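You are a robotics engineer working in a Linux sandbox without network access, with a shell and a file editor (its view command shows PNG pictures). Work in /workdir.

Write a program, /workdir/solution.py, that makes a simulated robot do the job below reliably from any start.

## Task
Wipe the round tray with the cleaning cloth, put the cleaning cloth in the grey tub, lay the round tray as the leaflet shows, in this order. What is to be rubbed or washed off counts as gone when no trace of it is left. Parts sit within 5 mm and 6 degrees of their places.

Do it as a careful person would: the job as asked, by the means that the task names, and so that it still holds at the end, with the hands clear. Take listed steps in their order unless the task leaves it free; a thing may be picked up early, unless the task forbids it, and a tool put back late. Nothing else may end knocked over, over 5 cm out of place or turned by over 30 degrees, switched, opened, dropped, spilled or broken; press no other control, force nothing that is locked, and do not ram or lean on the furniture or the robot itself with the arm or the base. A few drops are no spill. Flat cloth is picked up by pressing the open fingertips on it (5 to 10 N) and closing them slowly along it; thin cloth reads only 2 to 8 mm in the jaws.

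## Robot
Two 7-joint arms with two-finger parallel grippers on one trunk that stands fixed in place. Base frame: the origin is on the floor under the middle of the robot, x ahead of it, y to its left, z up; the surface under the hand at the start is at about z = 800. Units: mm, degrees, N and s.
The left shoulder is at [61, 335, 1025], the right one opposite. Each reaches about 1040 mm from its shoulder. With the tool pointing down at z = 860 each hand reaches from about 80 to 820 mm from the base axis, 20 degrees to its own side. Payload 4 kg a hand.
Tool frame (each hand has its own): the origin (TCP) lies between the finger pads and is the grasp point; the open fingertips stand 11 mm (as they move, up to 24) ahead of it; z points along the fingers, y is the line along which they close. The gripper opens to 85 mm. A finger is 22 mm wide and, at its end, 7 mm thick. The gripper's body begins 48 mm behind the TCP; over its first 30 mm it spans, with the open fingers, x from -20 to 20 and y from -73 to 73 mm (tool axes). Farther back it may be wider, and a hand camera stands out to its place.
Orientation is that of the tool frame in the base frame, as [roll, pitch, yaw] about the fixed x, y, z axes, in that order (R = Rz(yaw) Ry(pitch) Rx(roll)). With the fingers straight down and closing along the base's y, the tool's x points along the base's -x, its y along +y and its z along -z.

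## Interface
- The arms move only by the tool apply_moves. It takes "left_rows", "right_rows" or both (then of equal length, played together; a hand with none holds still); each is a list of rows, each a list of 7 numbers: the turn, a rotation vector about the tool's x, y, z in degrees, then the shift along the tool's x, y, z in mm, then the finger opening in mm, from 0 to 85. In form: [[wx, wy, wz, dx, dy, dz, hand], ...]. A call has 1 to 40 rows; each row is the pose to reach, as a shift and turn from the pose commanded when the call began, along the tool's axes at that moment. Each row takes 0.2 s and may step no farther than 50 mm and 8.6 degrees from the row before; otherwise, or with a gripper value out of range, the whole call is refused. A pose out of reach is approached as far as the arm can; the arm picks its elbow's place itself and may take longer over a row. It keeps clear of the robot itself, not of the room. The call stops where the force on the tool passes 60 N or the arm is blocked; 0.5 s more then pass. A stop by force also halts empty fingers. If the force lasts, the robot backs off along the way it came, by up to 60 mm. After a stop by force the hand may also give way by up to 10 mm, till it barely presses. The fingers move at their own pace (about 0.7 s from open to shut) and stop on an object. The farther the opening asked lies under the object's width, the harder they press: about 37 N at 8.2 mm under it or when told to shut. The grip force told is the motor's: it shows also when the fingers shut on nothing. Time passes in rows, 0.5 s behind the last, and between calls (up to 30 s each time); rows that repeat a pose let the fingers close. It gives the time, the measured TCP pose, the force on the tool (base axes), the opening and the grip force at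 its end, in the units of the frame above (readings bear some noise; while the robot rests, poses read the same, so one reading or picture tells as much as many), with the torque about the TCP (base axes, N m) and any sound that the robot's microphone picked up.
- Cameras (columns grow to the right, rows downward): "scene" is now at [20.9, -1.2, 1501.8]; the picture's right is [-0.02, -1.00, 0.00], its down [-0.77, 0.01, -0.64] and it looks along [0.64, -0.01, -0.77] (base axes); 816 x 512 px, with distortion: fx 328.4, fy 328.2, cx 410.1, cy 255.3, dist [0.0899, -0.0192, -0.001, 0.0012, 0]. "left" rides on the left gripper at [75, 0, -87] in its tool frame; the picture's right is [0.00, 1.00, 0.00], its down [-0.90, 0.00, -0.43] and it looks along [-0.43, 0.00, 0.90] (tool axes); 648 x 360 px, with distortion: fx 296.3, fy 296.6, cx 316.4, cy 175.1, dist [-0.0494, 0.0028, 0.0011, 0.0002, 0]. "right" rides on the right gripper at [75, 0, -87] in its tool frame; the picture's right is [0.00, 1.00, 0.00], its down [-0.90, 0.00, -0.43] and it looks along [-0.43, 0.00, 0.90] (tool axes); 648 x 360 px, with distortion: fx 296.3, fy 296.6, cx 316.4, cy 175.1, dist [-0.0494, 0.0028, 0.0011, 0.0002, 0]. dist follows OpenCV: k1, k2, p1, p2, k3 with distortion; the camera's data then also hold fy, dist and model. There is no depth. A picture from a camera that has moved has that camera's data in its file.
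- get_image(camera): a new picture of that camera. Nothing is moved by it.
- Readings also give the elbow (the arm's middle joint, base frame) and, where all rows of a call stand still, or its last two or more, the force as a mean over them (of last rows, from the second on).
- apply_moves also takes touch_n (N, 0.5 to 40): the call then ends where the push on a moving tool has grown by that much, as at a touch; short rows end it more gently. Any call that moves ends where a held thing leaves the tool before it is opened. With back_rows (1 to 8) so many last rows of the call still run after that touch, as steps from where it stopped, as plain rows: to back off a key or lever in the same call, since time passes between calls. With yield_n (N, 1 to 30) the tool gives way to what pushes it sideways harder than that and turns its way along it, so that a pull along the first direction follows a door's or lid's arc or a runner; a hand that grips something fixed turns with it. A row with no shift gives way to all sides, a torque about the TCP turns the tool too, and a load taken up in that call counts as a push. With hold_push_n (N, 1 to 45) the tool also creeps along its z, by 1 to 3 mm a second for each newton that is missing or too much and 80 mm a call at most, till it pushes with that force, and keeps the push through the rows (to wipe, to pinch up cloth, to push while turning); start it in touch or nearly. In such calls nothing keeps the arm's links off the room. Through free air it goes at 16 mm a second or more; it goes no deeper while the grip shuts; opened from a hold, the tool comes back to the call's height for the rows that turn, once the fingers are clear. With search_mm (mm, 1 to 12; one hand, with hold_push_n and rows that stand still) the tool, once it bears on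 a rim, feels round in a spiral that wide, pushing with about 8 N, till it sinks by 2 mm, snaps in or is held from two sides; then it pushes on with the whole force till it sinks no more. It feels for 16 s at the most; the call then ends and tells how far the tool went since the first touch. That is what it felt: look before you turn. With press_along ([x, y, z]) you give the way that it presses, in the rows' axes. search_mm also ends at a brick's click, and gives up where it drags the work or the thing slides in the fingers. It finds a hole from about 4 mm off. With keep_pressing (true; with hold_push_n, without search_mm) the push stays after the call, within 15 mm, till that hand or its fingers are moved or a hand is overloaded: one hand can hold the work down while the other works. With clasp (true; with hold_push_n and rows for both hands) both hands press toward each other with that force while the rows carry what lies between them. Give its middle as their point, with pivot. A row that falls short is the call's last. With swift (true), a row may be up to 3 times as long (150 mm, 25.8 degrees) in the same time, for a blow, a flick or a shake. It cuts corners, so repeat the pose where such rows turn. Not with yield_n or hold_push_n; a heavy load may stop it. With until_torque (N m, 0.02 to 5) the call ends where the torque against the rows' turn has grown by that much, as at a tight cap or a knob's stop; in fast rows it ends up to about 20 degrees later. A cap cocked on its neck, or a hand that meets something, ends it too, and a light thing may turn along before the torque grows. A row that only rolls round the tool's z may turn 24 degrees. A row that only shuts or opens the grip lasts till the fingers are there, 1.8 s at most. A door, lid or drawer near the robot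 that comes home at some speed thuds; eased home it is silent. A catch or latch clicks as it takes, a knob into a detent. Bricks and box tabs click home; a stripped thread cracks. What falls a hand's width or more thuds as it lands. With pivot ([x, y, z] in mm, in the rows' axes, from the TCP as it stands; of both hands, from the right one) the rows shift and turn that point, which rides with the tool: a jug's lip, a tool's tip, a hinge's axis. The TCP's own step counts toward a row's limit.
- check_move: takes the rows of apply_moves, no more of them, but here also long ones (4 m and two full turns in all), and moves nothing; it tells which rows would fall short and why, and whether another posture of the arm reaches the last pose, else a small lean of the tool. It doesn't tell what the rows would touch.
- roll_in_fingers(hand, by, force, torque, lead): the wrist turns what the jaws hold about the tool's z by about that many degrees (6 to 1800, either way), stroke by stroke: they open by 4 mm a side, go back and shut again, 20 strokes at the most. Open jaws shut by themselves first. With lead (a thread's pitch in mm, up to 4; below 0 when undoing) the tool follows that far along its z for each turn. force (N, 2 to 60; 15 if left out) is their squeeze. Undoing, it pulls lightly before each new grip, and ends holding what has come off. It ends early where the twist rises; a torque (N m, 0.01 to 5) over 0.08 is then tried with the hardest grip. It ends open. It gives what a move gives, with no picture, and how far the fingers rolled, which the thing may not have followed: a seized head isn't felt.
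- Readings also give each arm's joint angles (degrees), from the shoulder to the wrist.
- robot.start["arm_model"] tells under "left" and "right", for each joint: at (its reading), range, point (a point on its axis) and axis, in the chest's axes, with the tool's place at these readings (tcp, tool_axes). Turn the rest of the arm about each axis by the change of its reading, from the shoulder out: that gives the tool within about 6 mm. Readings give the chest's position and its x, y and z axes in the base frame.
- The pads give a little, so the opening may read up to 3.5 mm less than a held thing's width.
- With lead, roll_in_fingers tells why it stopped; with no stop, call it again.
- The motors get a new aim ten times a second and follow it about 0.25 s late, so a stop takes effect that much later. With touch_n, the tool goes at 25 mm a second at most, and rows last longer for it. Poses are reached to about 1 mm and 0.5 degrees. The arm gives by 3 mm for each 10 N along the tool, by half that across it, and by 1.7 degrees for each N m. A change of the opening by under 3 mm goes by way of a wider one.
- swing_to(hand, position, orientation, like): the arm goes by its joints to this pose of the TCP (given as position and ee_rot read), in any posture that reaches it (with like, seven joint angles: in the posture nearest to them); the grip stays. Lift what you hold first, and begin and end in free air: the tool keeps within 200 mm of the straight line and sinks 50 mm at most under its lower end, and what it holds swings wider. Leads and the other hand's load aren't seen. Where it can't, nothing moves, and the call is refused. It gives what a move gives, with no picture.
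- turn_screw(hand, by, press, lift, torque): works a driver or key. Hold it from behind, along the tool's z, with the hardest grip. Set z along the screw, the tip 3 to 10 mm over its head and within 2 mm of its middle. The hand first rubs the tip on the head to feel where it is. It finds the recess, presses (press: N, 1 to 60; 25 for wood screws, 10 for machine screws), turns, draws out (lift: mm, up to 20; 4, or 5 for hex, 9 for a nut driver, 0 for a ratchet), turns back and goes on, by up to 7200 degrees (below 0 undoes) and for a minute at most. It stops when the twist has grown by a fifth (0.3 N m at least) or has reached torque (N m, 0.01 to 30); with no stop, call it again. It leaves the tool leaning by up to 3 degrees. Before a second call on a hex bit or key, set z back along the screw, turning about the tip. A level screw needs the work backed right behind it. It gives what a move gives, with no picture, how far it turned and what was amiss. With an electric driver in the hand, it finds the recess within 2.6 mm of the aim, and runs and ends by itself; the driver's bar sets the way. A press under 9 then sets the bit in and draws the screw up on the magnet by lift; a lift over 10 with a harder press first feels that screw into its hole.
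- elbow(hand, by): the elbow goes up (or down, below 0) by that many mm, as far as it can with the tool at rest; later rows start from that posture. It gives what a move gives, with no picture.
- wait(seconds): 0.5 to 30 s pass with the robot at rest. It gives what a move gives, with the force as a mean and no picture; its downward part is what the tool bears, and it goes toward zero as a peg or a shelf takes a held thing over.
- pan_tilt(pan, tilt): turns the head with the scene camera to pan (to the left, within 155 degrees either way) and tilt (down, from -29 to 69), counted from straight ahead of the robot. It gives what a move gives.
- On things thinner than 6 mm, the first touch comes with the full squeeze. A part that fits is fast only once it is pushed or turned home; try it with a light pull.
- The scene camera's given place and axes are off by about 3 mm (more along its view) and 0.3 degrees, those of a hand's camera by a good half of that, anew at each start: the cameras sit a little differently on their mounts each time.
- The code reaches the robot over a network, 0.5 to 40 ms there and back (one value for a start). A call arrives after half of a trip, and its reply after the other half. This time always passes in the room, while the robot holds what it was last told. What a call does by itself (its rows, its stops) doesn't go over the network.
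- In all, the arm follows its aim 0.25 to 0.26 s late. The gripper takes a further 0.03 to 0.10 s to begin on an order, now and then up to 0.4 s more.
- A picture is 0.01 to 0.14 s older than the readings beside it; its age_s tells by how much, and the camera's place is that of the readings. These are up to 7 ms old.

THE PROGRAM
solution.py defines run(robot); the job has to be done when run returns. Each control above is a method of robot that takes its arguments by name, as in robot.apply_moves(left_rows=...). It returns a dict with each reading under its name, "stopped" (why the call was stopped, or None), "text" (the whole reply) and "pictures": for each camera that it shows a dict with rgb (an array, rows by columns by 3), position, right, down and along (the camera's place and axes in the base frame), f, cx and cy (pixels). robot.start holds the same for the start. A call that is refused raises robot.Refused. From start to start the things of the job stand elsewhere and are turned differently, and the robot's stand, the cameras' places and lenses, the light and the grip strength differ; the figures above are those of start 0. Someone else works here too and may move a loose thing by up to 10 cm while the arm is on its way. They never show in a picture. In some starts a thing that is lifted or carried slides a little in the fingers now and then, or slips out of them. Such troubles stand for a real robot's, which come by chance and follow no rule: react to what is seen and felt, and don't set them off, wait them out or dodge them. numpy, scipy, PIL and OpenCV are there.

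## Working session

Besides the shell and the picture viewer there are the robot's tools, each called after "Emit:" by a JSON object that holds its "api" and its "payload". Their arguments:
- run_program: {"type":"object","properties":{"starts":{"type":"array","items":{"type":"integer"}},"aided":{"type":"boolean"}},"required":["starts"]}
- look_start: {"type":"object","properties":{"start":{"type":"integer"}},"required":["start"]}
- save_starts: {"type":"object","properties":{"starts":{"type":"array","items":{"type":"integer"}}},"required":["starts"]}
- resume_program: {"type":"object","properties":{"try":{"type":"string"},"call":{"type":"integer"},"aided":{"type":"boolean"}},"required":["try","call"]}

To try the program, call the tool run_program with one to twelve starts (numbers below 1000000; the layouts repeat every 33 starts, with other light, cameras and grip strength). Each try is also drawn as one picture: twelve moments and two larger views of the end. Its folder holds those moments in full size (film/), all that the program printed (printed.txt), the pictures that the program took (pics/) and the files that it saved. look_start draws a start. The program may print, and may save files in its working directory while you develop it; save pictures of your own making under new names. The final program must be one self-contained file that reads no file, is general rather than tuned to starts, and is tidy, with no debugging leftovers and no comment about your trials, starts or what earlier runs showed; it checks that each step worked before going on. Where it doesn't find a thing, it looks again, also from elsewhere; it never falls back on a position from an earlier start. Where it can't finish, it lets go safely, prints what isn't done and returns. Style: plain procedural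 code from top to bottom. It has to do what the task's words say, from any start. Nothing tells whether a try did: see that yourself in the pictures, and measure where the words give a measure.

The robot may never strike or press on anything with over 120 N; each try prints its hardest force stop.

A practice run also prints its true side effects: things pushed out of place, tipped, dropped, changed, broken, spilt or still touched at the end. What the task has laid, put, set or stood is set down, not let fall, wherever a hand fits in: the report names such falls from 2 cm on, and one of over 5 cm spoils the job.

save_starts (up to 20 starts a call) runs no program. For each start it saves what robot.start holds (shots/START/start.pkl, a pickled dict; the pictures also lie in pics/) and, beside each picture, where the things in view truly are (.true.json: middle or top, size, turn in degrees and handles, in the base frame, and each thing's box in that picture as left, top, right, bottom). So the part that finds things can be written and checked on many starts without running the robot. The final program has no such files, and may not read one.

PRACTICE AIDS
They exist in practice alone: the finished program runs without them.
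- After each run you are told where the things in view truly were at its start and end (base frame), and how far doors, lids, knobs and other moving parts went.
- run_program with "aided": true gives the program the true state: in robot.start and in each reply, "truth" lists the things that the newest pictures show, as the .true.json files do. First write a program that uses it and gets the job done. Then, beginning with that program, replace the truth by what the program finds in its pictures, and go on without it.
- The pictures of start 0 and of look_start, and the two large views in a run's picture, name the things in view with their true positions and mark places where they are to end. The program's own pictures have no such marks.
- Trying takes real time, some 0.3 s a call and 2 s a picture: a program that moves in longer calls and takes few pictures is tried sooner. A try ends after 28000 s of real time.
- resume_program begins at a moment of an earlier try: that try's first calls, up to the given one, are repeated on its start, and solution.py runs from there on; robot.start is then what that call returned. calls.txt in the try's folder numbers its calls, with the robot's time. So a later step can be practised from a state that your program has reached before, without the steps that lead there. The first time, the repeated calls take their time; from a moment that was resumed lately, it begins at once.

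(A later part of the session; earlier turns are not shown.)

```bash
cd /workdir; sed -n 900,1407p solution.py
```

```text
                        job["scene shift"] = job["scene shift"] + job["tray"]["foot"] - rough["foot"]
                    return
    raise RuntimeError("the round tray was not found")


def measure_tray(job):
    """Fit the round tray in three close views; what is on it has moved with it."""
    laid, before = [part for part in job["parts"] if on_tray(job, part)], job["tray"]
    job["tray"] = follow(before, look_at_tray(job))
    if job["tray"] is None:
        find_tray(job)
    views = [look_at(job, "right", job["tray"]["foot"] + [x, y, 0], 245) for x, y in ((-50, -50), (40, 0), (-50, 45))]
    job["tray"] = refine(job["tray"], views, (2, 2, 0, 0, 0, 0))
    if apart(job["tray"], before) > 3:
        for part in laid:
            part["foot"] = part["foot"] + job["tray"]["foot"] - before["foot"]


def inspect_tray(job, view):
    """See that the round tray and the parts on it are where they were; false if a part is gone."""
    seen = follow(job["tray"], view)
    if seen is None or apart(seen, job["tray"]) > 4.5:
        measure_tray(job)
        view = look_at_tray(job)
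    count = len(job["parts"])
    for part in [part for part in job["parts"] if on_tray(job, part) and on_top(job, part) is None]:
        seen = dict(part)
        if in_view(view, part) > 0.7 and (not confirm(job, seen, view) or mismatch(seen, part) > 3):
            look_closely(job, "right", part)
    return len(job["parts"]) == count


def find_parts(job, views, least):
    """Add the parts that the views show to those known on the round tray; gives the kinds still missing."""
    middle, wanted = job["tray"]["foot"], list(PARTS)
    job["parts"] = [part for part in job["parts"] if (on_tray(job, part) or part["upset"]) and not has_fallen(part)]
    for part in job["parts"]:
        wanted.remove(part["kind"])
    for kind in dict.fromkeys(wanted):
        found = search(kind, views, middle + [-150, 270, 0], (310, 500), COUNTER + 2, 12)
        for base in job["parts"]:
            if base["kind"] == RESTS_ON.get(kind) and on_top(job, base) is None:
                found += search(kind, views, base["foot"], (8, 8), base["foot"][2] + SEAT[kind])
        for rough, mistake in product(found, job["ruled out"]):
            rough["score"] -= 0.15 * (mistake["kind"] == kind and apart(mistake, rough) < 10)
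        for rough in sorted(found, key=lambda item: -item["score"]):
            taken = any(apart(part, rough) < 42 and part is not support(job, rough) for part in job["parts"])
            astray = rough["foot"][0] > middle[0] - 50 and beside(job["tray"], rough["foot"]) > 60
            shown = rough["score"] > least * (0.66 if kind == "beaker" else 1)
            if kind in wanted and shown and not (taken or astray):
                rough["foot"][2] = level(job, rough)
                job["parts"].append(dict(rough, tries=0))
                wanted.remove(kind)
    return wanted


def find_fallen(job, views, least):
    """Add a beaker that lies on its side to the parts; false if the views show none."""
    spots = plan_grid(job["tray"]["foot"] + [-150, 170, 0], (310, 400), 5).reshape(-1, 3) + (COUNTER + 35) * UP
    free = beside(job["tub"], spots) > 0
    for part in job["parts"]:
        free &= (part["kind"] != "beaker") | (np.linalg.norm(spots - middle_of(part), axis=1) > 50)
    fallen = search_fallen(views, spots[free])
    if fallen["score"] < least or middle_of(fallen)[2] < COUNTER + 12:
        return False
    job["parts"].append(dict(fallen, tries=0))
    return True


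def overview(job, hand, shift=(0, 0)):
    """A view from high over the counter's front."""
    x, y, _ = job["tray"]["foot"]
    swing(job, hand, np.array([x - 370 + shift[0], 540 if hand == "left" else y + 200 + shift[1], 1094, 0, 18]))
    return snap(job, hand)


def survey(job, laying=True):
    """Find the steel tray, the tub and all parts not yet laid, with all three cameras."""
    middle = job["tray"]["foot"]
    for shift, least in (((0, 0), 0.48), ((45, 50), 0.46), ((-40, -90), 0.42), ((60, -30), 0.38)):
        park(job, "left")
        park(job, "right")
        views = [snap(job, "scene"), overview(job, "left", shift), overview(job, "right", shift)]
        if job["parts"]:
            views.append(look_at_tray(job))
        for kind in ("steel", "tub"):
            rough = search(kind, views, middle + [-280, 170, 0], (150, 400), COUNTER)[0]
            if rough["score"] > FAINT:
                job[kind] = refine(rough, views[2:3], (3, 3, 0, 0, 0, 1.5))
        missing = [kind for kind in ("steel", "tub") if job[kind] is None] or find_parts(job, views, least)
        if laying and "beaker" in missing and find_fallen(job, views, least + 0.1):
            missing.remove("beaker")
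        job["just surveyed"] = True
        if not missing:
            return
    job["ruled out"] = []
    if job["steel"] is None or job["tub"] is None:
        raise RuntimeError("the grey tub or the steel tray was not found")


def calibrate(job, hand):
    """Take bearings on one part from four sides to learn how the hand's camera sits on its mount."""
    marks = [part for part in job["parts"] if not part["upset"] and on_top(job, part) is None]
    marks.sort(key=lambda part: (part["kind"] == "soap", abs(np.linalg.norm(part["foot"] - SHOULDER[hand]) - 520)))
    for part in marks:
        stances = [(top_of(part) + about_z(bearing(hand, part["foot"])) @ [0, side, 0], turn)
                   for side, turn in ((0, -80), (-110, 0), (110, 0), (0, 80))]
        if any(viewpoint(hand, spot, 225, turn) is None for spot, turn in stances):
            continue
        rows, seen = [], []
        for spot, turn in stances:
            view = look_at(job, hand, spot, 225, turn)
            rough = search(part["kind"], [view], part["foot"], (15, 15), part["foot"][2])[0]
            if rough["score"] < CLEAR:
                break
            foot = along_ray(refine(rough, [view], (1.5, 1.5, 4, 0, 0, 2)), view, part["foot"][2])
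            ray, axes = top_of(part) - view["position"], job[hand]["axes"]
            seen += list(foot[:2] - part["foot"][:2])
            rows += list(np.c_[np.eye(2), np.outer(ray[:2] / ray[2], axes[2]) - axes[:2]])
        else:
            answer = np.linalg.lstsq(np.array(rows), np.array(seen), rcond=None)[0]
            if np.abs(np.array(rows) @ answer - seen).max() < 1.2 and np.abs(answer[2:]).max() < 12:
                job[hand]["camera shift"] = answer[2:]
                return


# ---------------------------------------------------------------- wiping

def cloth_points(job, view, z):
    """Where the cloth shows on the level plane at height z: brighter than the round tray, or pinker than the rest."""
    grid, eye = plan_grid(job["tray"]["foot"] + [-130, 50, 0], (290, 240), 2), view["position"]
    colour = cv2.GaussianBlur(from_above(view, view["log"], grid, z), (0, 0), 0.8)
    free = from_above(view, view["free"], grid, z) > 0.9
    for part in job["parts"]:
        if part["kind"] == "lid":
            free &= beside(part, eye + (grid - eye) * (eye[2] - part["foot"][2] - 10) / (eye[2] - z)) > 8
    rim = beside(job["tray"], eye + (grid - eye) * (eye[2] - COUNTER - SHAPE["tray"][3]) / (eye[2] - z))
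    bright, pink = colour.max(axis=2), colour @ np.float32(PINK)
    pink = pink > np.median(pink[free & (rim > 5)]) + 0.085
    bright = bright > (np.percentile(bright[free & (rim < 0)], 35) + 0.45 if (free & (rim < 0)).any() else 0)
    cloth = free & np.where(rim < -8, bright, pink & (bright | (rim > 5)))
    cloth = cv2.morphologyEx(cloth.astype(np.uint8), cv2.MORPH_OPEN, np.ones((7, 7), np.uint8))
    count, labels = cv2.connectedComponents(cv2.dilate(cloth, np.ones((7, 7), np.uint8)))
    largest = np.bincount(labels[cloth > 0], minlength=count).argmax()
    return grid[(labels == largest) & (cloth > 0)]


def find_cloth(job):
    """The cloth's points, looked for on the round tray, at the tub and beside them."""
    for kind, shift in (("tray", (0, 0, 0)), ("tub", (30, 0, 0)), ("tray", (-170, 150, 0))):
        view = look_at(job, "right", job[kind]["foot"] + shift, 335)
        if not any(shift[1:]):
            job[kind] = follow(job[kind], view) or job[kind]
        points = cloth_points(job, view, COUNTER + 15)
        if len(points) > 900:
            return points
    raise RuntimeError("the cloth was not found")


def plan_pinch(job, points):
    """A pose and opening near the cloth's middle at which the fingers meet nothing else."""
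    middle, things = points.mean(axis=0), [job[kind] for kind in FLOOR] + job["parts"]
    spots = sorted(points[::23], key=lambda point: np.linalg.norm(point - middle))
    for spot, opening, heading in product([middle] + spots, (85, 55, 35), (0, 45, -45, 90, -90)):
        pose = np.r_[spot[:2], COUNTER + 8 + fingertip(opening), heading, 10]
        if in_reach("right", pose) and clearance(things, pose[:3] + hand_points(opening) @ tool_axes(pose).T) > 3:
            return pose, opening
    raise RuntimeError("the fingers cannot get at the cloth")


def holds_cloth(job):
    return job["right"]["opening"] == 0 and 1.5 < job["right"]["width"] < 45


def fetch_cloth(job):
    """Press the open fingertips on the cloth and close them slowly along it, unless it is in the hand already."""
    arm = job["right"]
    for _ in range(5):
        if holds_cloth(job):
            return
        if arm["opening"] == 0:
            let_go(job, "right", 60)
        pose, opening = plan_pinch(job, find_cloth(job))
        if not travel(job, "right", raised(pose, 50), opening):
            continue
        move(job, "right", [raised(pose, -8)], touch_n=4)
        for _ in range(6):
            if not set_opening(job, "right", *np.arange(arm["width"] - 4.7, 0, -4.7), 0, 0, 0, 0, hold_push_n=8):
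                break
        move(job, "right", [raised(arm["pose"], 30)], step=15, rest=1)
    if not holds_cloth(job):
        raise RuntimeError("the cloth could not be picked up")


def carry_cloth(job, pose):
    """Take the cloth to a pose, high enough for it to hang free on the way; false if it is lost."""
    arm = job["right"]
    over_tray = max(beside(job["tray"], arm["at"]), beside(job["tray"], pose[:3])) < 0
    height = max(pose[2], arm["at"][2], COUNTER + (60 if over_tray else 175 if arm["width"] > 9 else 260))
    for _ in range(3):
        stopped = move(job, "right", [at_height(arm["pose"], height), at_height(pose, height), pose], step=35, rest=2)
        if not stopped or not holds_cloth(job):
            return holds_cloth(job)
    raise RuntimeError(f"the cloth could not be carried ({stopped})")


def rub(job, rings):
    """Rub the cloth round the tray's floor in rings; false if it leaves the fingers."""
    arm, middle = job["right"], job["tray"]["foot"][:2] - [3, 0]
    if carry_cloth(job, np.r_[middle + [rings[0], 0], COUNTER + 62, 0, 20]):
        move(job, "right", [at_height(arm["pose"], COUNTER + 26)], touch_n=3)
    for index, radius in enumerate(rings):
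        if holds_cloth(job):
            angles = np.linspace(0, 2 * np.pi, max(9, int(radius * 0.23)) + 1) * (-1) ** index
            stops = [np.r_[middle + radius * np.array([np.cos(a), np.sin(a)]), arm["at"][2], 0, 20] for a in angles]
            move(job, "right", stops, step=30, hold_push_n=6, press_along=(-UP @ arm["axes"]).tolist())
    return holds_cloth(job)


def find_specks(job, view):
    """Maps of the tray's floor: where the view shows small bright points, and where it could show them."""
    grid, z = plan_grid(job["tray"]["foot"], (128, 128), 0.7), COUNTER + FLOOR["tray"]
    flat, free = (from_above(view, image, grid, z) for image in (mix(view, CONTRAST), view["free"]))
    floor = (free > 0.9) & (beside(job["tray"], grid) < -25)
    around = cv2.dilate(flat, cv2.circle(np.zeros((11, 11), np.uint8), (5, 5), 5, 1))
    floor &= around < np.median(flat[floor]) + 0.35
    specks = (flat - around > 0.06) & floor
    return [cv2.dilate(marks.astype(np.uint8), np.ones((7, 7), np.uint8)) for marks in (specks, floor)]


def tray_is_clean(job):
    """Look at the tray past both sides of the cloth in the hand; unlike a glint, a speck stays at its spot."""
    maps = []
    for x, y in ((-10, 105), (-10, -105), (-90, -105), (-90, 105)):
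        pose = np.r_[job["tray"]["foot"] + [x, y, 235], 0, 25]
        pose[:3] -= tool_axes(pose) @ CAMERA
        if not carry_cloth(job, pose):
            return False
        view = snap(job, "right")
        job["tray"] = follow(job["tray"], view) or job["tray"]
        maps.append(find_specks(job, view))
    specks, looks = np.sum(maps, axis=0)
    return (specks < np.clip(looks, 1, 2)).all()


def wipe_tray(job):
    """Wipe until no speck shows."""
    for rings in ((25, 55, 80, 99, 92, 67, 40, 12), (10, 35, 62, 88, 102, 96, 75, 48)) * 3:
        fetch_cloth(job)
        if rub(job, rings) and tray_is_clean(job):
            return
    carry_cloth(job, np.r_[job["tray"]["foot"][:2], COUNTER + 62, 0, 20])
    raise RuntimeError("the tray did not come clean")


def lower_cloth(job):
    """Lay the cloth in the hand on the floor of the tub."""
    above = np.r_[job["tub"]["foot"][:2], COUNTER + 175, wrap(job["tub"]["yaw"] + 90, 180), 0]
    for _ in range(3):
        if not carry_cloth(job, at_height(above, max(above[2], job["right"]["at"][2]))):
            return
        job["tub"] = follow(job["tub"], snap(job, "right")) or job["tub"]
        above[:2], above[3] = job["tub"]["foot"][:2], wrap(job["tub"]["yaw"] + 90, 180)
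        if np.linalg.norm((job["right"]["at"] - above[:3])[:2]) < 10:
            break
    move(job, "right", [at_height(above, job["right"]["at"][2]), at_height(above, COUNTER + 85)], step=25)
    move(job, "right", [at_height(above, COUNTER + 26)], touch_n=3)
    let_go(job, "right", 60)


def cloth_to_tub(job):
    """Put the cloth in the tub, and again if any of it shows on or beyond the rim."""
    for _ in range(4):
        fetch_cloth(job)
        lower_cloth(job)
        if job["right"]["opening"] == 0:
            let_go(job, "right", 60)
        view = look_at(job, "right", job["tub"]["foot"], 280)
        job["tub"] = follow(job["tub"], view) or job["tub"]
        points = cloth_points(job, view, COUNTER + SHAPE["tub"][3])
        if len(points) > 600 and (beside(job["tub"], points) > -2).sum() < 10:
            return
    raise RuntimeError("the cloth does not lie inside the tub")


# ---------------------------------------------------------------- laying

def holds(job, hand):
    return job[hand]["load"] is not None and job[hand]["width"] > job[hand]["opening"] + 1.5


def check_around(job, hand, part):
    """Fit a part and its neighbours anew; false if it or another part is no longer where it was."""
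    if hand == "right" and not on_tray(job, part) and not all_there(job, overview(job, hand)):
        return False
    view = look_closely(job, hand, part)
    if view is None:
        return False
    if part["kind"] == "soap" and not part["upset"]:
        read_print(part, view)
    job["steel"] = refine(job["steel"], [view], (1.5, 1.5, 0, 0, 0, 0.4))
    for item in [item for item in job["parts"] if item is not part and not on_tray(job, item)]:
        if in_view(view, item) > 0.7 and beside(item, part["foot"]) < 100:
            confirm(job, item, view)
    return all_there(job, view)


def pick_up(job, plan):
    """Grip the part of a plan; false if something has moved or the part is not in the fingers afterwards."""
    hand, part, grip = plan["hand"], plan["part"], plan["grip"]
    arm, free = job[hand], overlap(plan) + 8 + 8 * part["upset"]
    if not travel(job, hand, raised(plan["take"], free + 17), plan["wide"]):
        return False
    before, view = dict(part), snap(job, hand)
    if not ((has_fallen(part) or confirm(job, part, view)) and all_there(job, view)) or mismatch(part, before) > 5:
        return False
    take = grip_pose(part, grip, plan["take"][3] + askew(part, before), plan["tilt"])
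    if move(job, hand, [raised(take, free)], touch_n=4):
        return False
    settle(job, hand, raised(take, free))
    if not move(job, hand, [take], touch_n=4) or arm["at"][2] < take[2] + 3:
        settle(job, hand, take)
    if arm["at"][2] > take[2] + 3 + 4 * part["upset"]:
        return False
    set_opening(job, hand, *[grip[2] - 12] * 3)
    if not max(grip[2] - 4.5, 1.5) < arm["width"] < grip[2] + 4:
        return False
    plan["take"], arm["load"] = arm["pose"].copy(), plan
    return True


def carry(job, plan, pose):
    """Take the held part to a pose or over it; false if it is lost or stopped on the way."""
    hand = plan["hand"]
    for extra in (0, 25, 80):
        if not holds(job, hand):
            break
        if not move(job, hand, plan_route(job, plan, job[hand]["pose"], pose, extra), step=32, rest=1):
            return holds(job, hand)
    return False


def held_part(job, plan, sag, in_doubt):
    """Where the camera shows the part in the fingers; if its sag is in doubt, its size in the picture tells it."""
    arm, part, take = job[plan["hand"]], plan["part"], plan["take"]
    foot = arm["at"] + arm["axes"] @ tool_axes(take).T @ (part["foot"] - take[:3]) - sag * UP
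    gripped, view = thing(part["kind"], foot, part["yaw"] + arm["pose"][3] - take[3]), snap(job, plan["hand"])
    rough = search(part["kind"], [view], foot, (18, 18), foot[2])[0]
    guesses = [rough] + [dict(rough, foot=along_ray(rough, view, foot[2] - 7))] * in_doubt
    seen = best_of(refine(guess, [view], (1.5, 1.5, 3, 0, 0, 2)) for guess in guesses)
    if rough["score"] < 0.45 or seen["score"] < FAINT:
        return gripped
    shift = along_ray(seen, view, seen["foot"][2] - 1 if in_doubt else foot[2]) - foot
    trust = 0.5 if np.linalg.norm(shift) < 2.5 else 1
    return thing(part["kind"], foot + trust * shift, gripped["yaw"] + askew(seen, gripped))


def set_down(job, plan):
    """Carry the held part to its goal and lower it till it bears; false if it is lost or finds no seat."""
    hand, part, goal = plan["hand"], plan["part"], plan["goal"]
    arm, sag, in_doubt, leeway = job[hand], 0.0, False, min(2.6 + 0.7 * len(job["failed grips"]), 5)
    move(job, hand, [raised(plan["take"], 12)], step=7)
    if not carry(job, plan, raised(plan["put"], 20)):
        return False
    for attempt in range(4):
        held = held_part(job, plan, sag, in_doubt)
        turn = askew(goal, held)
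        put = np.r_[goal["foot"] + about_z(turn) @ (arm["at"] - held["foot"]), arm["pose"][3] + turn, arm["pose"][4]]
        settle(job, hand, at_height(put, max(put[2] + 12, arm["at"][2])))
        touched = move(job, hand, [raised(put, -9)], step=3, touch_n=3)
        error = arm["at"] - put[:3]
        if not holds(job, hand):
            return False
        if touched and np.linalg.norm(error[:2]) < 1.8 + 0.4 * attempt and abs(error[2]) < leeway:
            part.update(goal, foot=goal["foot"] + error * [1, 1, 0], tries=part["tries"] + on_tray(job, goal))
            return True
        if support(job, goal) is None:
            sag = np.clip(sag + error[2], -10, overlap(plan) + 6)
        elif abs(error[2]) >= leeway:
            in_doubt = part["kind"] != "lid"
        move(job, hand, [at_height(arm["pose"], max(put[2], arm["at"][2]) + 14)], rest=1)
    return False


def put_back(job, hand):
    """Set a part that is still in the fingers down where it was taken, or failing that under the hand."""
    plan = job[hand]["load"]
    if holds(job, hand):
        carry(job, plan, raised(plan["take"], 25))
    if holds(job, hand):
        move(job, hand, [at_height(job[hand]["pose"], plan["take"][2] - 12)], step=3, touch_n=3)


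def transfer(job, plan):
    """Carry out one plan; false if things have to be looked for again."""
    hand, part = plan["hand"], plan["part"]
    if not job[hand]["camera shift"].any():
        calibrate(job, hand)
    if not check_around(job, hand, part):
        return False
    plan = plan_transfer(job, hand, part, plan["goal"])
    if plan is None or part["upset"] and on_tray(job, plan["goal"]):
        return True
    gripped = pick_up(job, plan)
    laid = gripped and set_down(job, plan)
    if not laid:
        job["failed grips"].append(plan["take"])
        put_back(job, hand)
    spot = np.r_[job[hand]["at"][:2], COUNTER]
    let_go(job, hand, plan["loose" if laid else "wide"])
    job["just surveyed"] = False
    if not laid:
        found = find_again(job, hand, part, spot)
        return inspect_tray(job, look_at_tray(job)) and found and gripped
    job["ruled out"] = []
    view = look_closely(job, hand, part)
    return view is not None and (not on_tray(job, part) or inspect_tray(job, view))


def sits_well(part, place, goal):
    """Whether a part is near enough to its place and to the middle of what it rests on; each new try eases this."""
    miss = max(apart(part, place) - 0.5, apart(part, goal), abs(askew(part, goal)) - 1.4)
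    return not part["upset"] and miss < min(2.1 + 0.5 * part["tries"], 4.4)


def what_is_left(job):
    """The empty places of the leaflet's first unfinished stage, and the parts that are not in a place."""
    spare, first = list(job["parts"]), []
    for stage in LEAFLET:
        empty = []
        for kind, x, y in stage:
            place = thing(kind, job["tray"]["foot"] + [x, y, 0], LEAFLET_YAW)
            goal = thing(kind, 0.3 * place["foot"] + 0.7 * (support(job, place) or place)["foot"], LEAFLET_YAW)
            goal["foot"][2] = level(job, goal)
            rest = [part for part in spare if part["kind"] != kind or not sits_well(part, place, goal)]
            if len(rest) == len(spare):
                empty.append(goal)
            spare = rest
        first = first or empty
    return first, spare


def lay_tray(job):
    """Lay the parts stage by stage, until a last look shows them all in their places."""
    measure_tray(job)
    setbacks, job["just surveyed"] = 0, False
    for _ in range(45):
        goals, spare = what_is_left(job)
        if goals:
            plan = plan_next(job, goals, spare)
            try:
                fine = plan is not None and transfer(job, plan)
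                if plan is None:
                    setbacks += 2
                    make_sure(job, spare)
            except RuntimeError:
                fine = False
        else:
            fine = inspect_tray(job, look_at_tray(job))
            if fine and not what_is_left(job)[0]:
                return
        if not fine:
            setbacks += 1
            if setbacks > 14:
                break
            survey(job)
    raise RuntimeError("not in place: " + ", ".join(goal["kind"] for goal in what_is_left(job)[0]))


# ---------------------------------------------------------------- the job

def give_up(job):
    """Set down what the hands hold and take them clear."""
    for hand in SHOULDER:
        if holds(job, hand):
            put_back(job, hand)
        elif hand == "right" and holds_cloth(job):
            move(job, hand, [at_height(job[hand]["pose"], COUNTER + 26)], touch_n=3)
        let_go(job, hand, job[hand]["width"] + 15)
    for hand in SHOULDER:
        park(job, hand)


def run(robot):
    job = {"robot": robot, "scene shift": np.zeros(3), "tray": None, "steel": None, "tub": None,
           "parts": [], "ruled out": [], "failed grips": [], "just surveyed": False}
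    for hand, heading in (("left", -180), ("right", 180)):
        job[hand] = {"pose": np.r_[0.0, 0, 0, heading, 0], "opening": 85.0, "camera shift": np.zeros(3), "load": None}
    note(job, robot.start)
    left = ["wipe the round tray", "put the cloth in the grey tub", "lay the round tray"]
    try:
        park(job, "left")
        find_tray(job)
        survey(job, laying=False)
        calibrate(job, "right")
        wipe_tray(job)
        left.pop(0)
        cloth_to_tub(job)
        left.pop(0)
        lay_tray(job)
        left.pop(0)
        park(job, "right")
    except (RuntimeError, robot.Refused) as trouble:
        print(f"Not done: {'; '.join(left) or 'take the hands clear'} ({trouble}).")
        try:
            give_up(job)
        except (RuntimeError, robot.Refused) as trouble:
            print(f"The hands are not clear ({trouble}).")
```

Emit:
{"api": "run_program", "payload": {"starts": [700,701,703,705,706,707,713,719,725,695,699,714], "aided": false}}

```text
start 700: the program ran to its end; ended at 424 s after 256 calls; force stops 0; side effects: none; picture: runs/029_start700/film.png
truly, at the start (base frame, mm): cleaning cloth middle [686.0, -146.0, 818.0]; round tray middle [692.0, -145.0, 815.0], turned -90.0 degrees; cloth tub top [392.0, -197.0, 804.0], turned -96.0 degrees; coaster middle [331.0, 76.0, 810.0], turned -118.0 degrees; tooth beaker middle [510.0, 167.0, 844.0], turned -61.0 degrees; coaster middle [432.0, -13.0, 810.0], turned 85.0 degrees; tooth beaker middle [327.0, 170.0, 848.0], turned -97.0 degrees; oblong soap dish middle [339.0, 255.0, 810.0], turned -90.0 degrees; wrapped soap middle [419.0, 163.0, 815.0], turned -91.0 degrees; cotton pad jar middle [431.0, 255.0, 834.0], turned -90.0 degrees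; jar lid middle [518.0, 275.0, 815.0], turned 90.0 degrees; grey tub middle [392.0, -197.0, 827.0], turned -96.0 degrees; steel service tray middle [385.0, 125.0, 807.0], turned -90.0 degrees
truly, at the end (base frame, mm): cleaning cloth middle [394.0, -199.0, 817.0]; round tray middle [692.0, -145.0, 815.0], turned -90.0 degrees; cloth tub top [392.0, -197.0, 804.0], turned -96.0 degrees; coaster middle [743.0, -98.0, 811.0], turned -82.0 degrees; tooth beaker middle [743.0, -99.0, 854.0], turned -61.0 degrees; coaster middle [743.0, -192.0, 811.0], turned 38.0 degrees; tooth beaker middle [744.0, -192.0, 854.0], turned -145.0 degrees; oblong soap dish middle [643.0, -104.0, 811.0], turned -89.0 degrees; wrapped soap middle [643.0, -104.0, 821.0], turned -90.0 degrees; cotton pad jar middle [643.0, -200.0, 835.0], turned -126.0 degrees; jar lid middle [642.0, -201.0, 873.0], turned 91.0 degrees; grey tub middle [392.0, -197.0, 827.0], turned -96.0 degrees; squeegee middle [603.0, 768.0, 812.0], turned 90.0 degrees
truly, parts that move: amenity box lid turns from 0 (shut) to 100 (open) degrees: -0 at the start, -0 to -0 on the way, -0 at the end; towel ring turns from 0 (shut) to 100 (open) degrees: 0 at the start, 0 to 0 on the way, 0 at the end; basin stopper slides from 0 (shut) to 13 (open) mm: 13 at the start, 13 to 13 on the way, 13 at the end; right cupboard door turns from 0 (shut) to 100 (open) degrees: 0 at the start, 0 to 0 on the way, 0 at the end

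start 701: the program ran to its end; ended at 478 s after 274 calls; force stops 0; side effects: none; picture: runs/029_start701/film.png
truly, at the start (base frame, mm): cleaning cloth middle [686.0, -146.0, 818.0]; round tray middle [692.0, -145.0, 815.0], turned -90.0 degrees; cloth tub top [428.0, -201.0, 804.0], turned -85.0 degrees; coaster middle [333.0, 115.0, 810.0], turned -32.0 degrees; tooth beaker middle [394.0, 335.0, 844.0], turned -137.0 degrees; coaster middle [339.0, -10.0, 810.0], turned -90.0 degrees; tooth beaker middle [431.0, -10.0, 848.0], turned -90.0 degrees; oblong soap dish middle [527.0, 288.0, 806.0], turned -112.0 degrees; wrapped soap middle [355.0, 207.0, 815.0], turned 0.0 degrees; cotton pad jar middle [526.0, 164.0, 830.0], turned -71.0 degrees; jar lid middle [431.0, 165.0, 819.0], turned -90.0 degrees; grey tub middle [428.0, -201.0, 827.0], turned -85.0 degrees; steel service tray middle [385.0, 125.0, 807.0], turned -90.0 degrees
truly, at the end (base frame, mm): cleaning cloth middle [431.0, -204.0, 817.0]; round tray middle [692.0, -145.0, 815.0], turned -90.0 degrees; cloth tub top [428.0, -201.0, 804.0], turned -85.0 degrees; coaster middle [743.0, -191.0, 811.0], turned -80.0 degrees; tooth beaker middle [743.0, -98.0, 854.0], turned -137.0 degrees; coaster middle [742.0, -98.0, 811.0], turned -114.0 degrees; tooth beaker middle [743.0, -190.0, 854.0], turned -114.0 degrees; oblong soap dish middle [642.0, -105.0, 811.0], turned -90.0 degrees; wrapped soap middle [642.0, -105.0, 821.0], turned -90.0 degrees; cotton pad jar middle [642.0, -201.0, 835.0], turned -59.0 degrees; jar lid middle [642.0, -200.0, 873.0], turned -126.0 degrees; grey tub middle [428.0, -201.0, 827.0], turned -85.0 degrees; squeegee middle [603.0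, 768.0, 812.0], turned 90.0 degrees
truly, parts that move: amenity box lid turns from 0 (shut) to 100 (open) degrees: -0 at the start, -0 to -0 on the way, -0 at the end; towel ring turns from 0 (shut) to 100 (open) degrees: 0 at the start, 0 to 0 on the way, 0 at the end; basin stopper slides from 0 (shut) to 13 (open) mm: 13 at the start, 13 to 13 on the way, 13 at the end; right cupboard door turns from 0 (shut) to 100 (open) degrees: 0 at the start, 0 to 0 on the way, 0 at the end

start 703: the program ran to its end; ended at 457 s after 269 calls; force stops 0; side effects: none; picture: runs/029_start703/film.png
truly, at the start (base frame, mm): cleaning cloth middle [686.0, -196.0, 818.0]; round tray middle [692.0, -195.0, 815.0], turned -90.0 degrees; cloth tub top [389.0, -260.0, 804.0], turned -99.0 degrees; coaster middle [475.0, 395.0, 806.0], turned 54.0 degrees; tooth beaker middle [522.0, 17.0, 844.0], turned -97.0 degrees; coaster middle [527.0, 184.0, 806.0], turned -121.0 degrees; tooth beaker middle [428.0, -6.0, 848.0], turned -95.0 degrees; oblong soap dish middle [334.0, 188.0, 810.0], turned -90.0 degrees; wrapped soap middle [319.0, 75.0, 815.0], turned 135.0 degrees; cotton pad jar middle [417.0, 160.0, 834.0], turned -58.0 degrees; jar lid middle [329.0, -12.0, 819.0], turned -92.0 degrees; grey tub middle [389.0, -260.0, 827.0], turned -99.0 degrees; steel service tray middle [380.0, 58.0, 807.0], turned -90.0 degrees
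truly, at the end (base frame, mm): cleaning cloth middle [391.0, -263.0, 817.0]; round tray middle [692.0, -195.0, 815.0], turned -90.0 degrees; cloth tub top [389.0, -260.0, 804.0], turned -99.0 degrees; coaster middle [743.0, -240.0, 811.0], turned -26.0 degrees; tooth beaker middle [743.0, -149.0, 854.0], turned -74.0 degrees; coaster middle [743.0, -148.0, 811.0], turned -61.0 degrees; tooth beaker middle [743.0, -240.0, 854.0], turned -118.0 degrees; oblong soap dish middle [642.0, -154.0, 811.0], turned -90.0 degrees; wrapped soap middle [643.0, -154.0, 821.0], turned -90.0 degrees; cotton pad jar middle [640.0, -249.0, 835.0], turned -65.0 degrees; jar lid middle [641.0, -248.0, 873.0], turned -114.0 degrees; grey tub middle [389.0, -260.0, 827.0], turned -99.0 degrees; squeegee middle [603.0, 718.0, 812.0], turned 90.0 degrees
truly, parts that move: amenity box lid turns from 0 (shut) to 100 (open) degrees: -0 at the start, -0 to -0 on the way, -0 at the end; towel ring turns from 0 (shut) to 100 (open) degrees: 0 at the start, 0 to 0 on the way, 0 at the end; top drawer slides from 0 (shut) to 380 (open) mm: 0 at the start, 0 to 0 on the way, 0 at the end; basin stopper slides from 0 (shut) to 13 (open) mm: 13 at the start, 13 to 13 on the way, 13 at the end

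start 705: the program ran to its end; ended at 556 s after 323 calls; force stops 0; side effects: none; picture: runs/029_start705/film.png
truly, at the start (base frame, mm): cleaning cloth middle [686.0, -146.0, 818.0]; round tray middle [692.0, -145.0, 815.0], turned -90.0 degrees; cloth tub top [398.0, -212.0, 804.0], turned -93.0 degrees; coaster middle [339.0, 80.0, 810.0], turned -90.0 degrees; tooth beaker middle [431.0, 80.0, 848.0], turned -90.0 degrees; coaster middle [450.0, -3.0, 810.0], turned 1.0 degrees; tooth beaker middle [524.0, 93.0, 844.0], turned 129.0 degrees; oblong soap dish middle [337.0, 194.0, 810.0], turned 60.0 degrees; wrapped soap middle [503.0, 425.0, 811.0], turned 52.0 degrees; cotton pad jar middle [431.0, 255.0, 834.0], turned -90.0 degrees; jar lid middle [431.0, 165.0, 819.0], turned -90.0 degrees; grey tub middle [398.0, -212.0, 827.0], turned -93.0 degrees; steel service tray middle [385.0, 125.0, 807.0], turned -90.0 degrees
truly, at the end (base frame, mm): cleaning cloth middle [401.0, -215.0, 817.0]; round tray middle [692.0, -145.0, 815.0], turned -90.0 degrees; cloth tub top [398.0, -212.0, 804.0], turned -93.0 degrees; coaster middle [742.0, -191.0, 811.0], turned -138.0 degrees; tooth beaker middle [742.0, -191.0, 854.0], turned -126.0 degrees; coaster middle [742.0, -99.0, 811.0], turned 13.0 degrees; tooth beaker middle [742.0, -99.0, 854.0], turned 129.0 degrees; oblong soap dish middle [642.0, -105.0, 811.0], turned 90.0 degrees; wrapped soap middle [642.0, -104.0, 821.0], turned -90.0 degrees; cotton pad jar middle [642.0, -200.0, 835.0], turned -126.0 degrees; jar lid middle [641.0, -199.0, 873.0], turned -128.0 degrees; grey tub middle [398.0, -212.0, 827.0], turned -93.0 degrees; squeegee middle [603.0, 768.0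, 812.0], turned 90.0 degrees
truly, parts that move: amenity box lid turns from 0 (shut) to 100 (open) degrees: -0 at the start, -0 to -0 on the way, -0 at the end; towel ring turns from 0 (shut) to 100 (open) degrees: 0 at the start, 0 to 0 on the way, 0 at the end; right cupboard door turns from 0 (shut) to 100 (open) degrees: 0 at the start, 0 to 0 on the way, 0 at the end; basin stopper slides from 0 (shut) to 13 (open) mm: 13 at the start, 13 to 13 on the way, 13 at the end

start 706: the program ran to its end; ended at 478 s after 296 calls; force stops 0; side effects: none; picture: runs/029_start706/film.png
truly, at the start (base frame, mm): cleaning cloth middle [736.0, -195.0, 818.0]; round tray middle [742.0, -195.0, 815.0], turned -90.0 degrees; cloth tub top [416.0, -252.0, 804.0], turned -89.0 degrees; coaster middle [389.0, 30.0, 810.0], turned -90.0 degrees; tooth beaker middle [481.0, 30.0, 848.0], turned -90.0 degrees; coaster middle [389.0, -60.0, 810.0], turned -90.0 degrees; tooth beaker middle [504.0, -67.0, 848.0], turned 117.0 degrees; oblong soap dish middle [454.0, 205.0, 810.0], turned -77.0 degrees; wrapped soap middle [369.0, 185.0, 815.0], turned 179.0 degrees; cotton pad jar middle [579.0, 176.0, 830.0], turned 131.0 degrees; jar lid middle [481.0, 115.0, 819.0], turned -90.0 degrees; steel service tray middle [435.0, 75.0, 807.0], turned -90.0 degrees; grey tub middle [416.0, -252.0, 827.0], turned -89.0 degrees
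truly, at the end (base frame, mm): cleaning cloth middle [421.0, -255.0, 817.0]; round tray middle [742.0, -195.0, 815.0], turned -90.0 degrees; cloth tub top [416.0, -252.0, 804.0], turned -89.0 degrees; coaster middle [793.0, -241.0, 811.0], turned -138.0 degrees; tooth beaker middle [793.0, -241.0, 854.0], turned -150.0 degrees; coaster middle [791.0, -148.0, 811.0], turned -173.0 degrees; tooth beaker middle [792.0, -148.0, 854.0], turned 81.0 degrees; oblong soap dish middle [692.0, -154.0, 811.0], turned -90.0 degrees; wrapped soap middle [691.0, -155.0, 821.0], turned -91.0 degrees; cotton pad jar middle [692.0, -248.0, 835.0], turned 143.0 degrees; jar lid middle [693.0, -249.0, 873.0], turned -126.0 degrees; grey tub middle [416.0, -252.0, 827.0], turned -89.0 degrees; squeegee middle [653.0, 718.0, 812.0], turned 90.0 degrees
truly, parts that move: amenity box lid turns from 0 (shut) to 100 (open) degrees: -0 at the start, -0 to -0 on the way, -0 at the end; towel ring turns from 0 (shut) to 100 (open) degrees: 0 at the start, 0 to 0 on the way, 0 at the end; basin stopper slides from 0 (shut) to 13 (open) mm: 13 at the start, 13 to 13 on the way, 13 at the end; right cupboard door turns from 0 (shut) to 100 (open) degrees: 0 at the start, 0 to 0 on the way, 0 at the end

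start 707: the program ran to its end; ended at 645 s after 383 calls; force stops 0; side effects: none; picture: runs/029_start707/film.png
truly, at the start (base frame, mm): cleaning cloth middle [686.0, -96.0, 818.0]; round tray middle [692.0, -95.0, 815.0], turned -90.0 degrees; cloth tub top [370.0, -171.0, 804.0], turned -84.0 degrees; coaster middle [339.0, 130.0, 810.0], turned -90.0 degrees; tooth beaker middle [431.0, 130.0, 848.0], turned -90.0 degrees; coaster middle [320.0, 45.0, 810.0], turned -159.0 degrees; tooth beaker middle [431.0, 40.0, 848.0], turned -90.0 degrees; oblong soap dish middle [454.0, 464.0, 806.0], turned 128.0 degrees; wrapped soap middle [363.0, 272.0, 815.0], turned 105.0 degrees; cotton pad jar middle [431.0, 305.0, 834.0], turned -90.0 degrees; jar lid middle [515.0, 240.0, 815.0], turned -100.0 degrees; grey tub middle [370.0, -171.0, 827.0], turned -84.0 degrees; steel service tray middle [385.0, 175.0, 807.0], turned -90.0 degrees
truly, at the end (base frame, mm): cleaning cloth middle [373.0, -173.0, 817.0]; round tray middle [692.0, -95.0, 815.0], turned -90.0 degrees; cloth tub top [370.0, -171.0, 804.0], turned -84.0 degrees; coaster middle [743.0, -141.0, 811.0], turned -133.0 degrees; tooth beaker middle [742.0, -48.0, 854.0], turned -78.0 degrees; coaster middle [742.0, -49.0, 811.0], turned -87.0 degrees; tooth beaker middle [744.0, -141.0, 854.0], turned -138.0 degrees; oblong soap dish middle [642.0, -55.0, 811.0], turned -90.0 degrees; wrapped soap middle [643.0, -57.0, 821.0], turned -90.0 degrees; cotton pad jar middle [642.0, -150.0, 835.0], turned -138.0 degrees; jar lid middle [643.0, -150.0, 873.0], turned -91.0 degrees; grey tub middle [370.0, -171.0, 827.0], turned -84.0 degrees; squeegee middle [603.0, 818.0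, 812.0], turned 90.0 degrees
truly, parts that move: amenity box lid turns from 0 (shut) to 100 (open) degrees: -0 at the start, -0 to -0 on the way, -0 at the end; towel ring turns from 0 (shut) to 100 (open) degrees: 0 at the start, 0 to 0 on the way, 0 at the end; basin stopper slides from 0 (shut) to 13 (open) mm: 13 at the start, 13 to 13 on the way, 13 at the end; right cupboard door turns from 0 (shut) to 100 (open) degrees: 0 at the start, 0 to 0 on the way, 0 at the end; top drawer slides from 0 (shut) to 380 (open) mm: 0 at the start, 0 to 0 on the way, 0 at the end

start 713: the program ran to its end; ended at 591 s after 346 calls; force stops 0; side effects: none; picture: runs/029_start713/film.png
truly, at the start (base frame, mm): cleaning cloth middle [686.0, -146.0, 818.0]; round tray middle [692.0, -145.0, 815.0], turned -90.0 degrees; cloth tub top [409.0, -191.0, 804.0], turned -88.0 degrees; coaster middle [437.0, 77.0, 810.0], turned -169.0 degrees; tooth beaker middle [518.0, 70.0, 844.0], turned 90.0 degrees; coaster middle [321.0, 25.0, 810.0], turned 132.0 degrees; tooth beaker middle [447.0, -9.0, 848.0], turned 81.0 degrees; oblong soap dish middle [339.0, 255.0, 810.0], turned -90.0 degrees; wrapped soap middle [343.0, 132.0, 815.0], turned 45.0 degrees; cotton pad jar middle [514.0, 181.0, 830.0], turned -36.0 degrees; jar lid middle [412.0, 273.0, 819.0], turned 75.0 degrees; grey tub middle [409.0, -191.0, 827.0], turned -88.0 degrees; steel service tray middle [385.0, 125.0, 807.0], turned -90.0 degrees
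truly, at the end (base frame, mm): cleaning cloth middle [412.0, -193.0, 817.0]; round tray middle [692.0, -145.0, 815.0], turned -90.0 degrees; cloth tub top [409.0, -191.0, 804.0], turned -88.0 degrees; coaster middle [742.0, -97.0, 811.0], turned -85.0 degrees; tooth beaker middle [741.0, -98.0, 854.0], turned 101.0 degrees; coaster middle [744.0, -190.0, 811.0], turned 107.0 degrees; tooth beaker middle [745.0, -190.0, 854.0], turned 45.0 degrees; oblong soap dish middle [642.0, -103.0, 811.0], turned -90.0 degrees; wrapped soap middle [644.0, -103.0, 821.0], turned -90.0 degrees; cotton pad jar middle [642.0, -199.0, 835.0], turned -72.0 degrees; jar lid middle [643.0, -198.0, 873.0], turned 43.0 degrees; grey tub middle [409.0, -191.0, 827.0], turned -88.0 degrees; squeegee middle [603.0, 768.0, 812.0], turned 90.0 degrees
truly, parts that move: amenity box lid turns from 0 (shut) to 100 (open) degrees: -0 at the start, -0 to -0 on the way, -0 at the end; towel ring turns from 0 (shut) to 100 (open) degrees: 0 at the start, 0 to 0 on the way, 0 at the end; basin stopper slides from 0 (shut) to 13 (open) mm: 13 at the start, 13 to 13 on the way, 13 at the end; right cupboard door turns from 0 (shut) to 100 (open) degrees: 0 at the start, 0 to 0 on the way, 0 at the end

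start 719: the program ran to its end; ended at 489 s after 293 calls; force stops 0; side effects: none; picture: runs/029_start719/film.png
truly, at the start (base frame, mm): cleaning cloth middle [686.0, -146.0, 818.0]; round tray middle [692.0, -145.0, 815.0], turned -90.0 degrees; cloth tub top [420.0, -209.0, 804.0], turned -83.0 degrees; coaster middle [518.0, 280.0, 806.0], turned -171.0 degrees; tooth beaker middle [334.0, 95.0, 848.0], turned 103.0 degrees; coaster middle [339.0, -10.0, 810.0], turned -90.0 degrees; tooth beaker middle [431.0, -10.0, 848.0], turned -90.0 degrees; oblong soap dish middle [339.0, 255.0, 810.0], turned -90.0 degrees; wrapped soap middle [411.0, 184.0, 815.0], turned -85.0 degrees; cotton pad jar middle [431.0, 255.0, 834.0], turned -90.0 degrees; jar lid middle [524.0, 56.0, 815.0], turned 109.0 degrees; grey tub middle [420.0, -209.0, 827.0], turned -83.0 degrees; steel service tray middle [385.0, 125.0, 807.0], turned -90.0 degrees
truly, at the end (base frame, mm): cleaning cloth middle [423.0, -211.0, 817.0]; round tray middle [692.0, -145.0, 815.0], turned -90.0 degrees; cloth tub top [420.0, -209.0, 804.0], turned -83.0 degrees; coaster middle [743.0, -100.0, 811.0], turned -122.0 degrees; tooth beaker middle [742.0, -191.0, 854.0], turned 115.0 degrees; coaster middle [741.0, -192.0, 811.0], turned -162.0 degrees; tooth beaker middle [741.0, -99.0, 854.0], turned -90.0 degrees; oblong soap dish middle [644.0, -106.0, 811.0], turned -90.0 degrees; wrapped soap middle [643.0, -105.0, 821.0], turned -90.0 degrees; cotton pad jar middle [643.0, -200.0, 835.0], turned -123.0 degrees; jar lid middle [642.0, -199.0, 873.0], turned 102.0 degrees; grey tub middle [420.0, -209.0, 827.0], turned -83.0 degrees; squeegee middle [603.0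, 768.0, 812.0], turned 90.0 degrees
truly, parts that move: amenity box lid turns from 0 (shut) to 100 (open) degrees: -0 at the start, -0 to -0 on the way, -0 at the end; towel ring turns from 0 (shut) to 100 (open) degrees: 0 at the start, 0 to 0 on the way, 0 at the end; basin stopper slides from 0 (shut) to 13 (open) mm: 13 at the start, 13 to 13 on the way, 13 at the end

start 725: the program ran to its end; ended at 530 s after 301 calls; force stops 0; side effects: none; picture: runs/029_start725/film.png
truly, at the start (base frame, mm): cleaning cloth middle [686.0, -96.0, 818.0]; round tray middle [692.0, -95.0, 815.0], turned -90.0 degrees; cloth tub top [374.0, -147.0, 804.0], turned -82.0 degrees; coaster middle [339.0, 130.0, 810.0], turned -90.0 degrees; tooth beaker middle [522.0, 221.0, 844.0], turned -117.0 degrees; coaster middle [321.0, 31.0, 810.0], turned 164.0 degrees; tooth beaker middle [431.0, 40.0, 848.0], turned -90.0 degrees; oblong soap dish middle [339.0, 305.0, 810.0], turned -90.0 degrees; wrapped soap middle [527.0, 125.0, 811.0], turned -142.0 degrees; cotton pad jar middle [450.0, 398.0, 830.0], turned -159.0 degrees; jar lid middle [436.0, 187.0, 819.0], turned -79.0 degrees; steel service tray middle [385.0, 175.0, 807.0], turned -90.0 degrees; grey tub middle [374.0, -147.0, 827.0], turned -82.0 degrees
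truly, at the end (base frame, mm): cleaning cloth middle [377.0, -150.0, 817.0]; round tray middle [692.0, -95.0, 815.0], turned -90.0 degrees; cloth tub top [374.0, -147.0, 804.0], turned -82.0 degrees; coaster middle [743.0, -48.0, 811.0], turned -55.0 degrees; tooth beaker middle [744.0, -49.0, 854.0], turned -104.0 degrees; coaster middle [742.0, -141.0, 811.0], turned 172.0 degrees; tooth beaker middle [743.0, -141.0, 854.0], turned -126.0 degrees; oblong soap dish middle [643.0, -54.0, 811.0], turned -90.0 degrees; wrapped soap middle [643.0, -53.0, 821.0], turned -90.0 degrees; cotton pad jar middle [643.0, -151.0, 835.0], turned 142.0 degrees; jar lid middle [643.0, -151.0, 873.0], turned -79.0 degrees; grey tub middle [374.0, -147.0, 827.0], turned -82.0 degrees
truly, parts that move: amenity box lid turns from 0 (shut) to 100 (open) degrees: -0 at the start, -0 to -0 on the way, -0 at the end; towel ring turns from 0 (shut) to 100 (open) degrees: 0 at the start, 0 to 0 on the way, 0 at the end; top drawer slides from 0 (shut) to 380 (open) mm: 0 at the start, 0 to 0 on the way, 0 at the end; basin stopper slides from 0 (shut) to 13 (open) mm: 13 at the start, 13 to 13 on the way, 13 at the end

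start 695: the program ran to its end; ended at 495 s after 288 calls; force stops 0; side effects: none; picture: runs/029_start695/film.png
truly, at the start (base frame, mm): cleaning cloth middle [686.0, -145.0, 818.0]; round tray middle [692.0, -145.0, 815.0], turned -90.0 degrees; cloth tub top [383.0, -218.0, 804.0], turned -89.0 degrees; coaster middle [339.0, 80.0, 810.0], turned -90.0 degrees; tooth beaker middle [320.0, -15.0, 848.0], turned -177.0 degrees; coaster middle [523.0, 84.0, 806.0], turned 164.0 degrees; tooth beaker middle [433.0, -33.0, 848.0], turned -27.0 degrees; oblong soap dish middle [339.0, 255.0, 810.0], turned -90.0 degrees; wrapped soap middle [520.0, 436.0, 811.0], turned -146.0 degrees; cotton pad jar middle [519.0, 326.0, 830.0], turned 99.0 degrees; jar lid middle [427.0, 181.0, 819.0], turned 11.0 degrees; grey tub middle [383.0, -218.0, 827.0], turned -89.0 degrees; steel service tray middle [385.0, 125.0, 807.0], turned -90.0 degrees
truly, at the end (base frame, mm): cleaning cloth middle [385.0, -220.0, 817.0]; round tray middle [692.0, -145.0, 815.0], turned -90.0 degrees; cloth tub top [383.0, -218.0, 804.0], turned -89.0 degrees; coaster middle [742.0, -192.0, 811.0], turned -150.0 degrees; tooth beaker middle [743.0, -193.0, 854.0], turned 160.0 degrees; coaster middle [741.0, -101.0, 811.0], turned -173.0 degrees; tooth beaker middle [742.0, -100.0, 854.0], turned -15.0 degrees; oblong soap dish middle [642.0, -107.0, 811.0], turned -90.0 degrees; wrapped soap middle [642.0, -107.0, 821.0], turned -90.0 degrees; cotton pad jar middle [642.0, -200.0, 835.0], turned 62.0 degrees; jar lid middle [641.0, -199.0, 873.0], turned -3.0 degrees; grey tub middle [383.0, -218.0, 827.0], turned -89.0 degrees; squeegee middle [603.0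, 768.0, 812.0], turned 90.0 degrees
truly, parts that move: amenity box lid turns from 0 (shut) to 100 (open) degrees: -0 at the start, -0 to -0 on the way, -0 at the end; towel ring turns from 0 (shut) to 100 (open) degrees: 0 at the start, 0 to 0 on the way, 0 at the end; basin stopper slides from 0 (shut) to 13 (open) mm: 13 at the start, 13 to 13 on the way, 13 at the end; right cupboard door turns from 0 (shut) to 100 (open) degrees: 0 at the start, 0 to 0 on the way, 0 at the end; top drawer slides from 0 (shut) to 380 (open) mm: 0 at the start, 0 to 0 on the way, 0 at the end

start 699: the program ran to its end; ended at 514 s after 323 calls; force stops 0; side effects: none; picture: runs/029_start699/film.png
truly, at the start (base frame, mm): cleaning cloth middle [736.0, -196.0, 818.0]; round tray middle [742.0, -195.0, 815.0], turned -90.0 degrees; cloth tub top [490.0, -277.0, 804.0], turned -91.0 degrees; coaster middle [389.0, 30.0, 810.0], turned -90.0 degrees; tooth beaker middle [481.0, 30.0, 848.0], turned -90.0 degrees; coaster middle [371.0, -50.0, 810.0], turned 89.0 degrees; tooth beaker middle [496.0, -55.0, 848.0], turned 41.0 degrees; oblong soap dish middle [423.0, 207.0, 810.0], turned -14.0 degrees; wrapped soap middle [389.0, 113.0, 815.0], turned -90.0 degrees; cotton pad jar middle [528.0, 406.0, 830.0], turned -12.0 degrees; jar lid middle [564.0, 172.0, 815.0], turned -148.0 degrees; grey tub middle [490.0, -277.0, 827.0], turned -91.0 degrees; steel service tray middle [435.0, 75.0, 807.0], turned -90.0 degrees
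truly, at the end (base frame, mm): cleaning cloth middle [493.0, -282.0, 817.0]; round tray middle [742.0, -195.0, 815.0], turned -90.0 degrees; cloth tub top [490.0, -277.0, 804.0], turned -91.0 degrees; coaster middle [792.0, -241.0, 811.0], turned -140.0 degrees; tooth beaker middle [793.0, -241.0, 854.0], turned -162.0 degrees; coaster middle [792.0, -148.0, 811.0], turned 161.0 degrees; tooth beaker middle [792.0, -148.0, 854.0], turned 6.0 degrees; oblong soap dish middle [693.0, -155.0, 811.0], turned 90.0 degrees; wrapped soap middle [693.0, -154.0, 821.0], turned -90.0 degrees; cotton pad jar middle [691.0, -248.0, 835.0], turned -95.0 degrees; jar lid middle [692.0, -249.0, 873.0], turned -153.0 degrees; grey tub middle [490.0, -277.0, 827.0], turned -91.0 degrees; squeegee middle [653.0, 718.0, 812.0], turned 90.0 degrees
truly, parts that move: amenity box lid turns from 0 (shut) to 100 (open) degrees: -0 at the start, -0 to -0 on the way, -0 at the end; towel ring turns from 0 (shut) to 100 (open) degrees: 0 at the start, 0 to 0 on the way, 0 at the end; right cupboard door turns from 0 (shut) to 100 (open) degrees: 0 at the start, 0 to 0 on the way, 0 at the end; basin stopper slides from 0 (shut) to 13 (open) mm: 13 at the start, 13 to 13 on the way, 13 at the end; top drawer slides from 0 (shut) to 380 (open) mm: 0 at the start, 0 to 0 on the way, 0 at the end

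start 714: the program ran to its end; ended at 553 s after 318 calls; force stops 0; side effects: none; picture: runs/029_start714/film.png
truly, at the start (base frame, mm): cleaning cloth middle [736.0, -246.0, 818.0]; round tray middle [742.0, -245.0, 815.0], turned -90.0 degrees; cloth tub top [472.0, -315.0, 804.0], turned -93.0 degrees; coaster middle [573.0, -35.0, 806.0], turned 32.0 degrees; tooth beaker middle [560.0, 163.0, 844.0], turned 11.0 degrees; coaster middle [389.0, -110.0, 810.0], turned -90.0 degrees; tooth beaker middle [578.0, 77.0, 844.0], turned 161.0 degrees; oblong soap dish middle [580.0, 333.0, 806.0], turned -159.0 degrees; wrapped soap middle [360.0, 84.0, 815.0], turned -94.0 degrees; cotton pad jar middle [481.0, 155.0, 834.0], turned -90.0 degrees; jar lid middle [456.0, -28.0, 819.0], turned 156.0 degrees; steel service tray middle [435.0, 25.0, 807.0], turned -90.0 degrees; grey tub middle [472.0, -315.0, 827.0], turned -93.0 degrees
truly, at the end (base frame, mm): cleaning cloth middle [475.0, -318.0, 817.0]; round tray middle [742.0, -245.0, 815.0], turned -90.0 degrees; cloth tub top [472.0, -315.0, 804.0], turned -93.0 degrees; coaster middle [792.0, -290.0, 811.0], turned 8.0 degrees; tooth beaker middle [791.0, -288.0, 854.0], turned -53.0 degrees; coaster middle [790.0, -199.0, 811.0], turned -150.0 degrees; tooth beaker middle [792.0, -198.0, 854.0], turned 176.0 degrees; oblong soap dish middle [692.0, -205.0, 811.0], turned 90.0 degrees; wrapped soap middle [691.0, -204.0, 821.0], turned -90.0 degrees; cotton pad jar middle [691.0, -299.0, 835.0], turned -128.0 degrees; jar lid middle [691.0, -298.0, 873.0], turned 120.0 degrees; grey tub middle [472.0, -315.0, 827.0], turned -93.0 degrees; squeegee middle [653.0, 668.0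, 812.0], turned 90.0 degrees
truly, parts that move: amenity box lid turns from 0 (shut) to 100 (open) degrees: -0 at the start, -0 to -0 on the way, -0 at the end; towel ring turns from 0 (shut) to 100 (open) degrees: 0 at the start, 0 to 0 on the way, 0 at the end; basin stopper slides from 0 (shut) to 13 (open) mm: 13 at the start, 13 to 13 on the way, 13 at the end; top drawer slides from 0 (shut) to 380 (open) mm: 0 at the start, 0 to 0 on the way, 0 at the end
```

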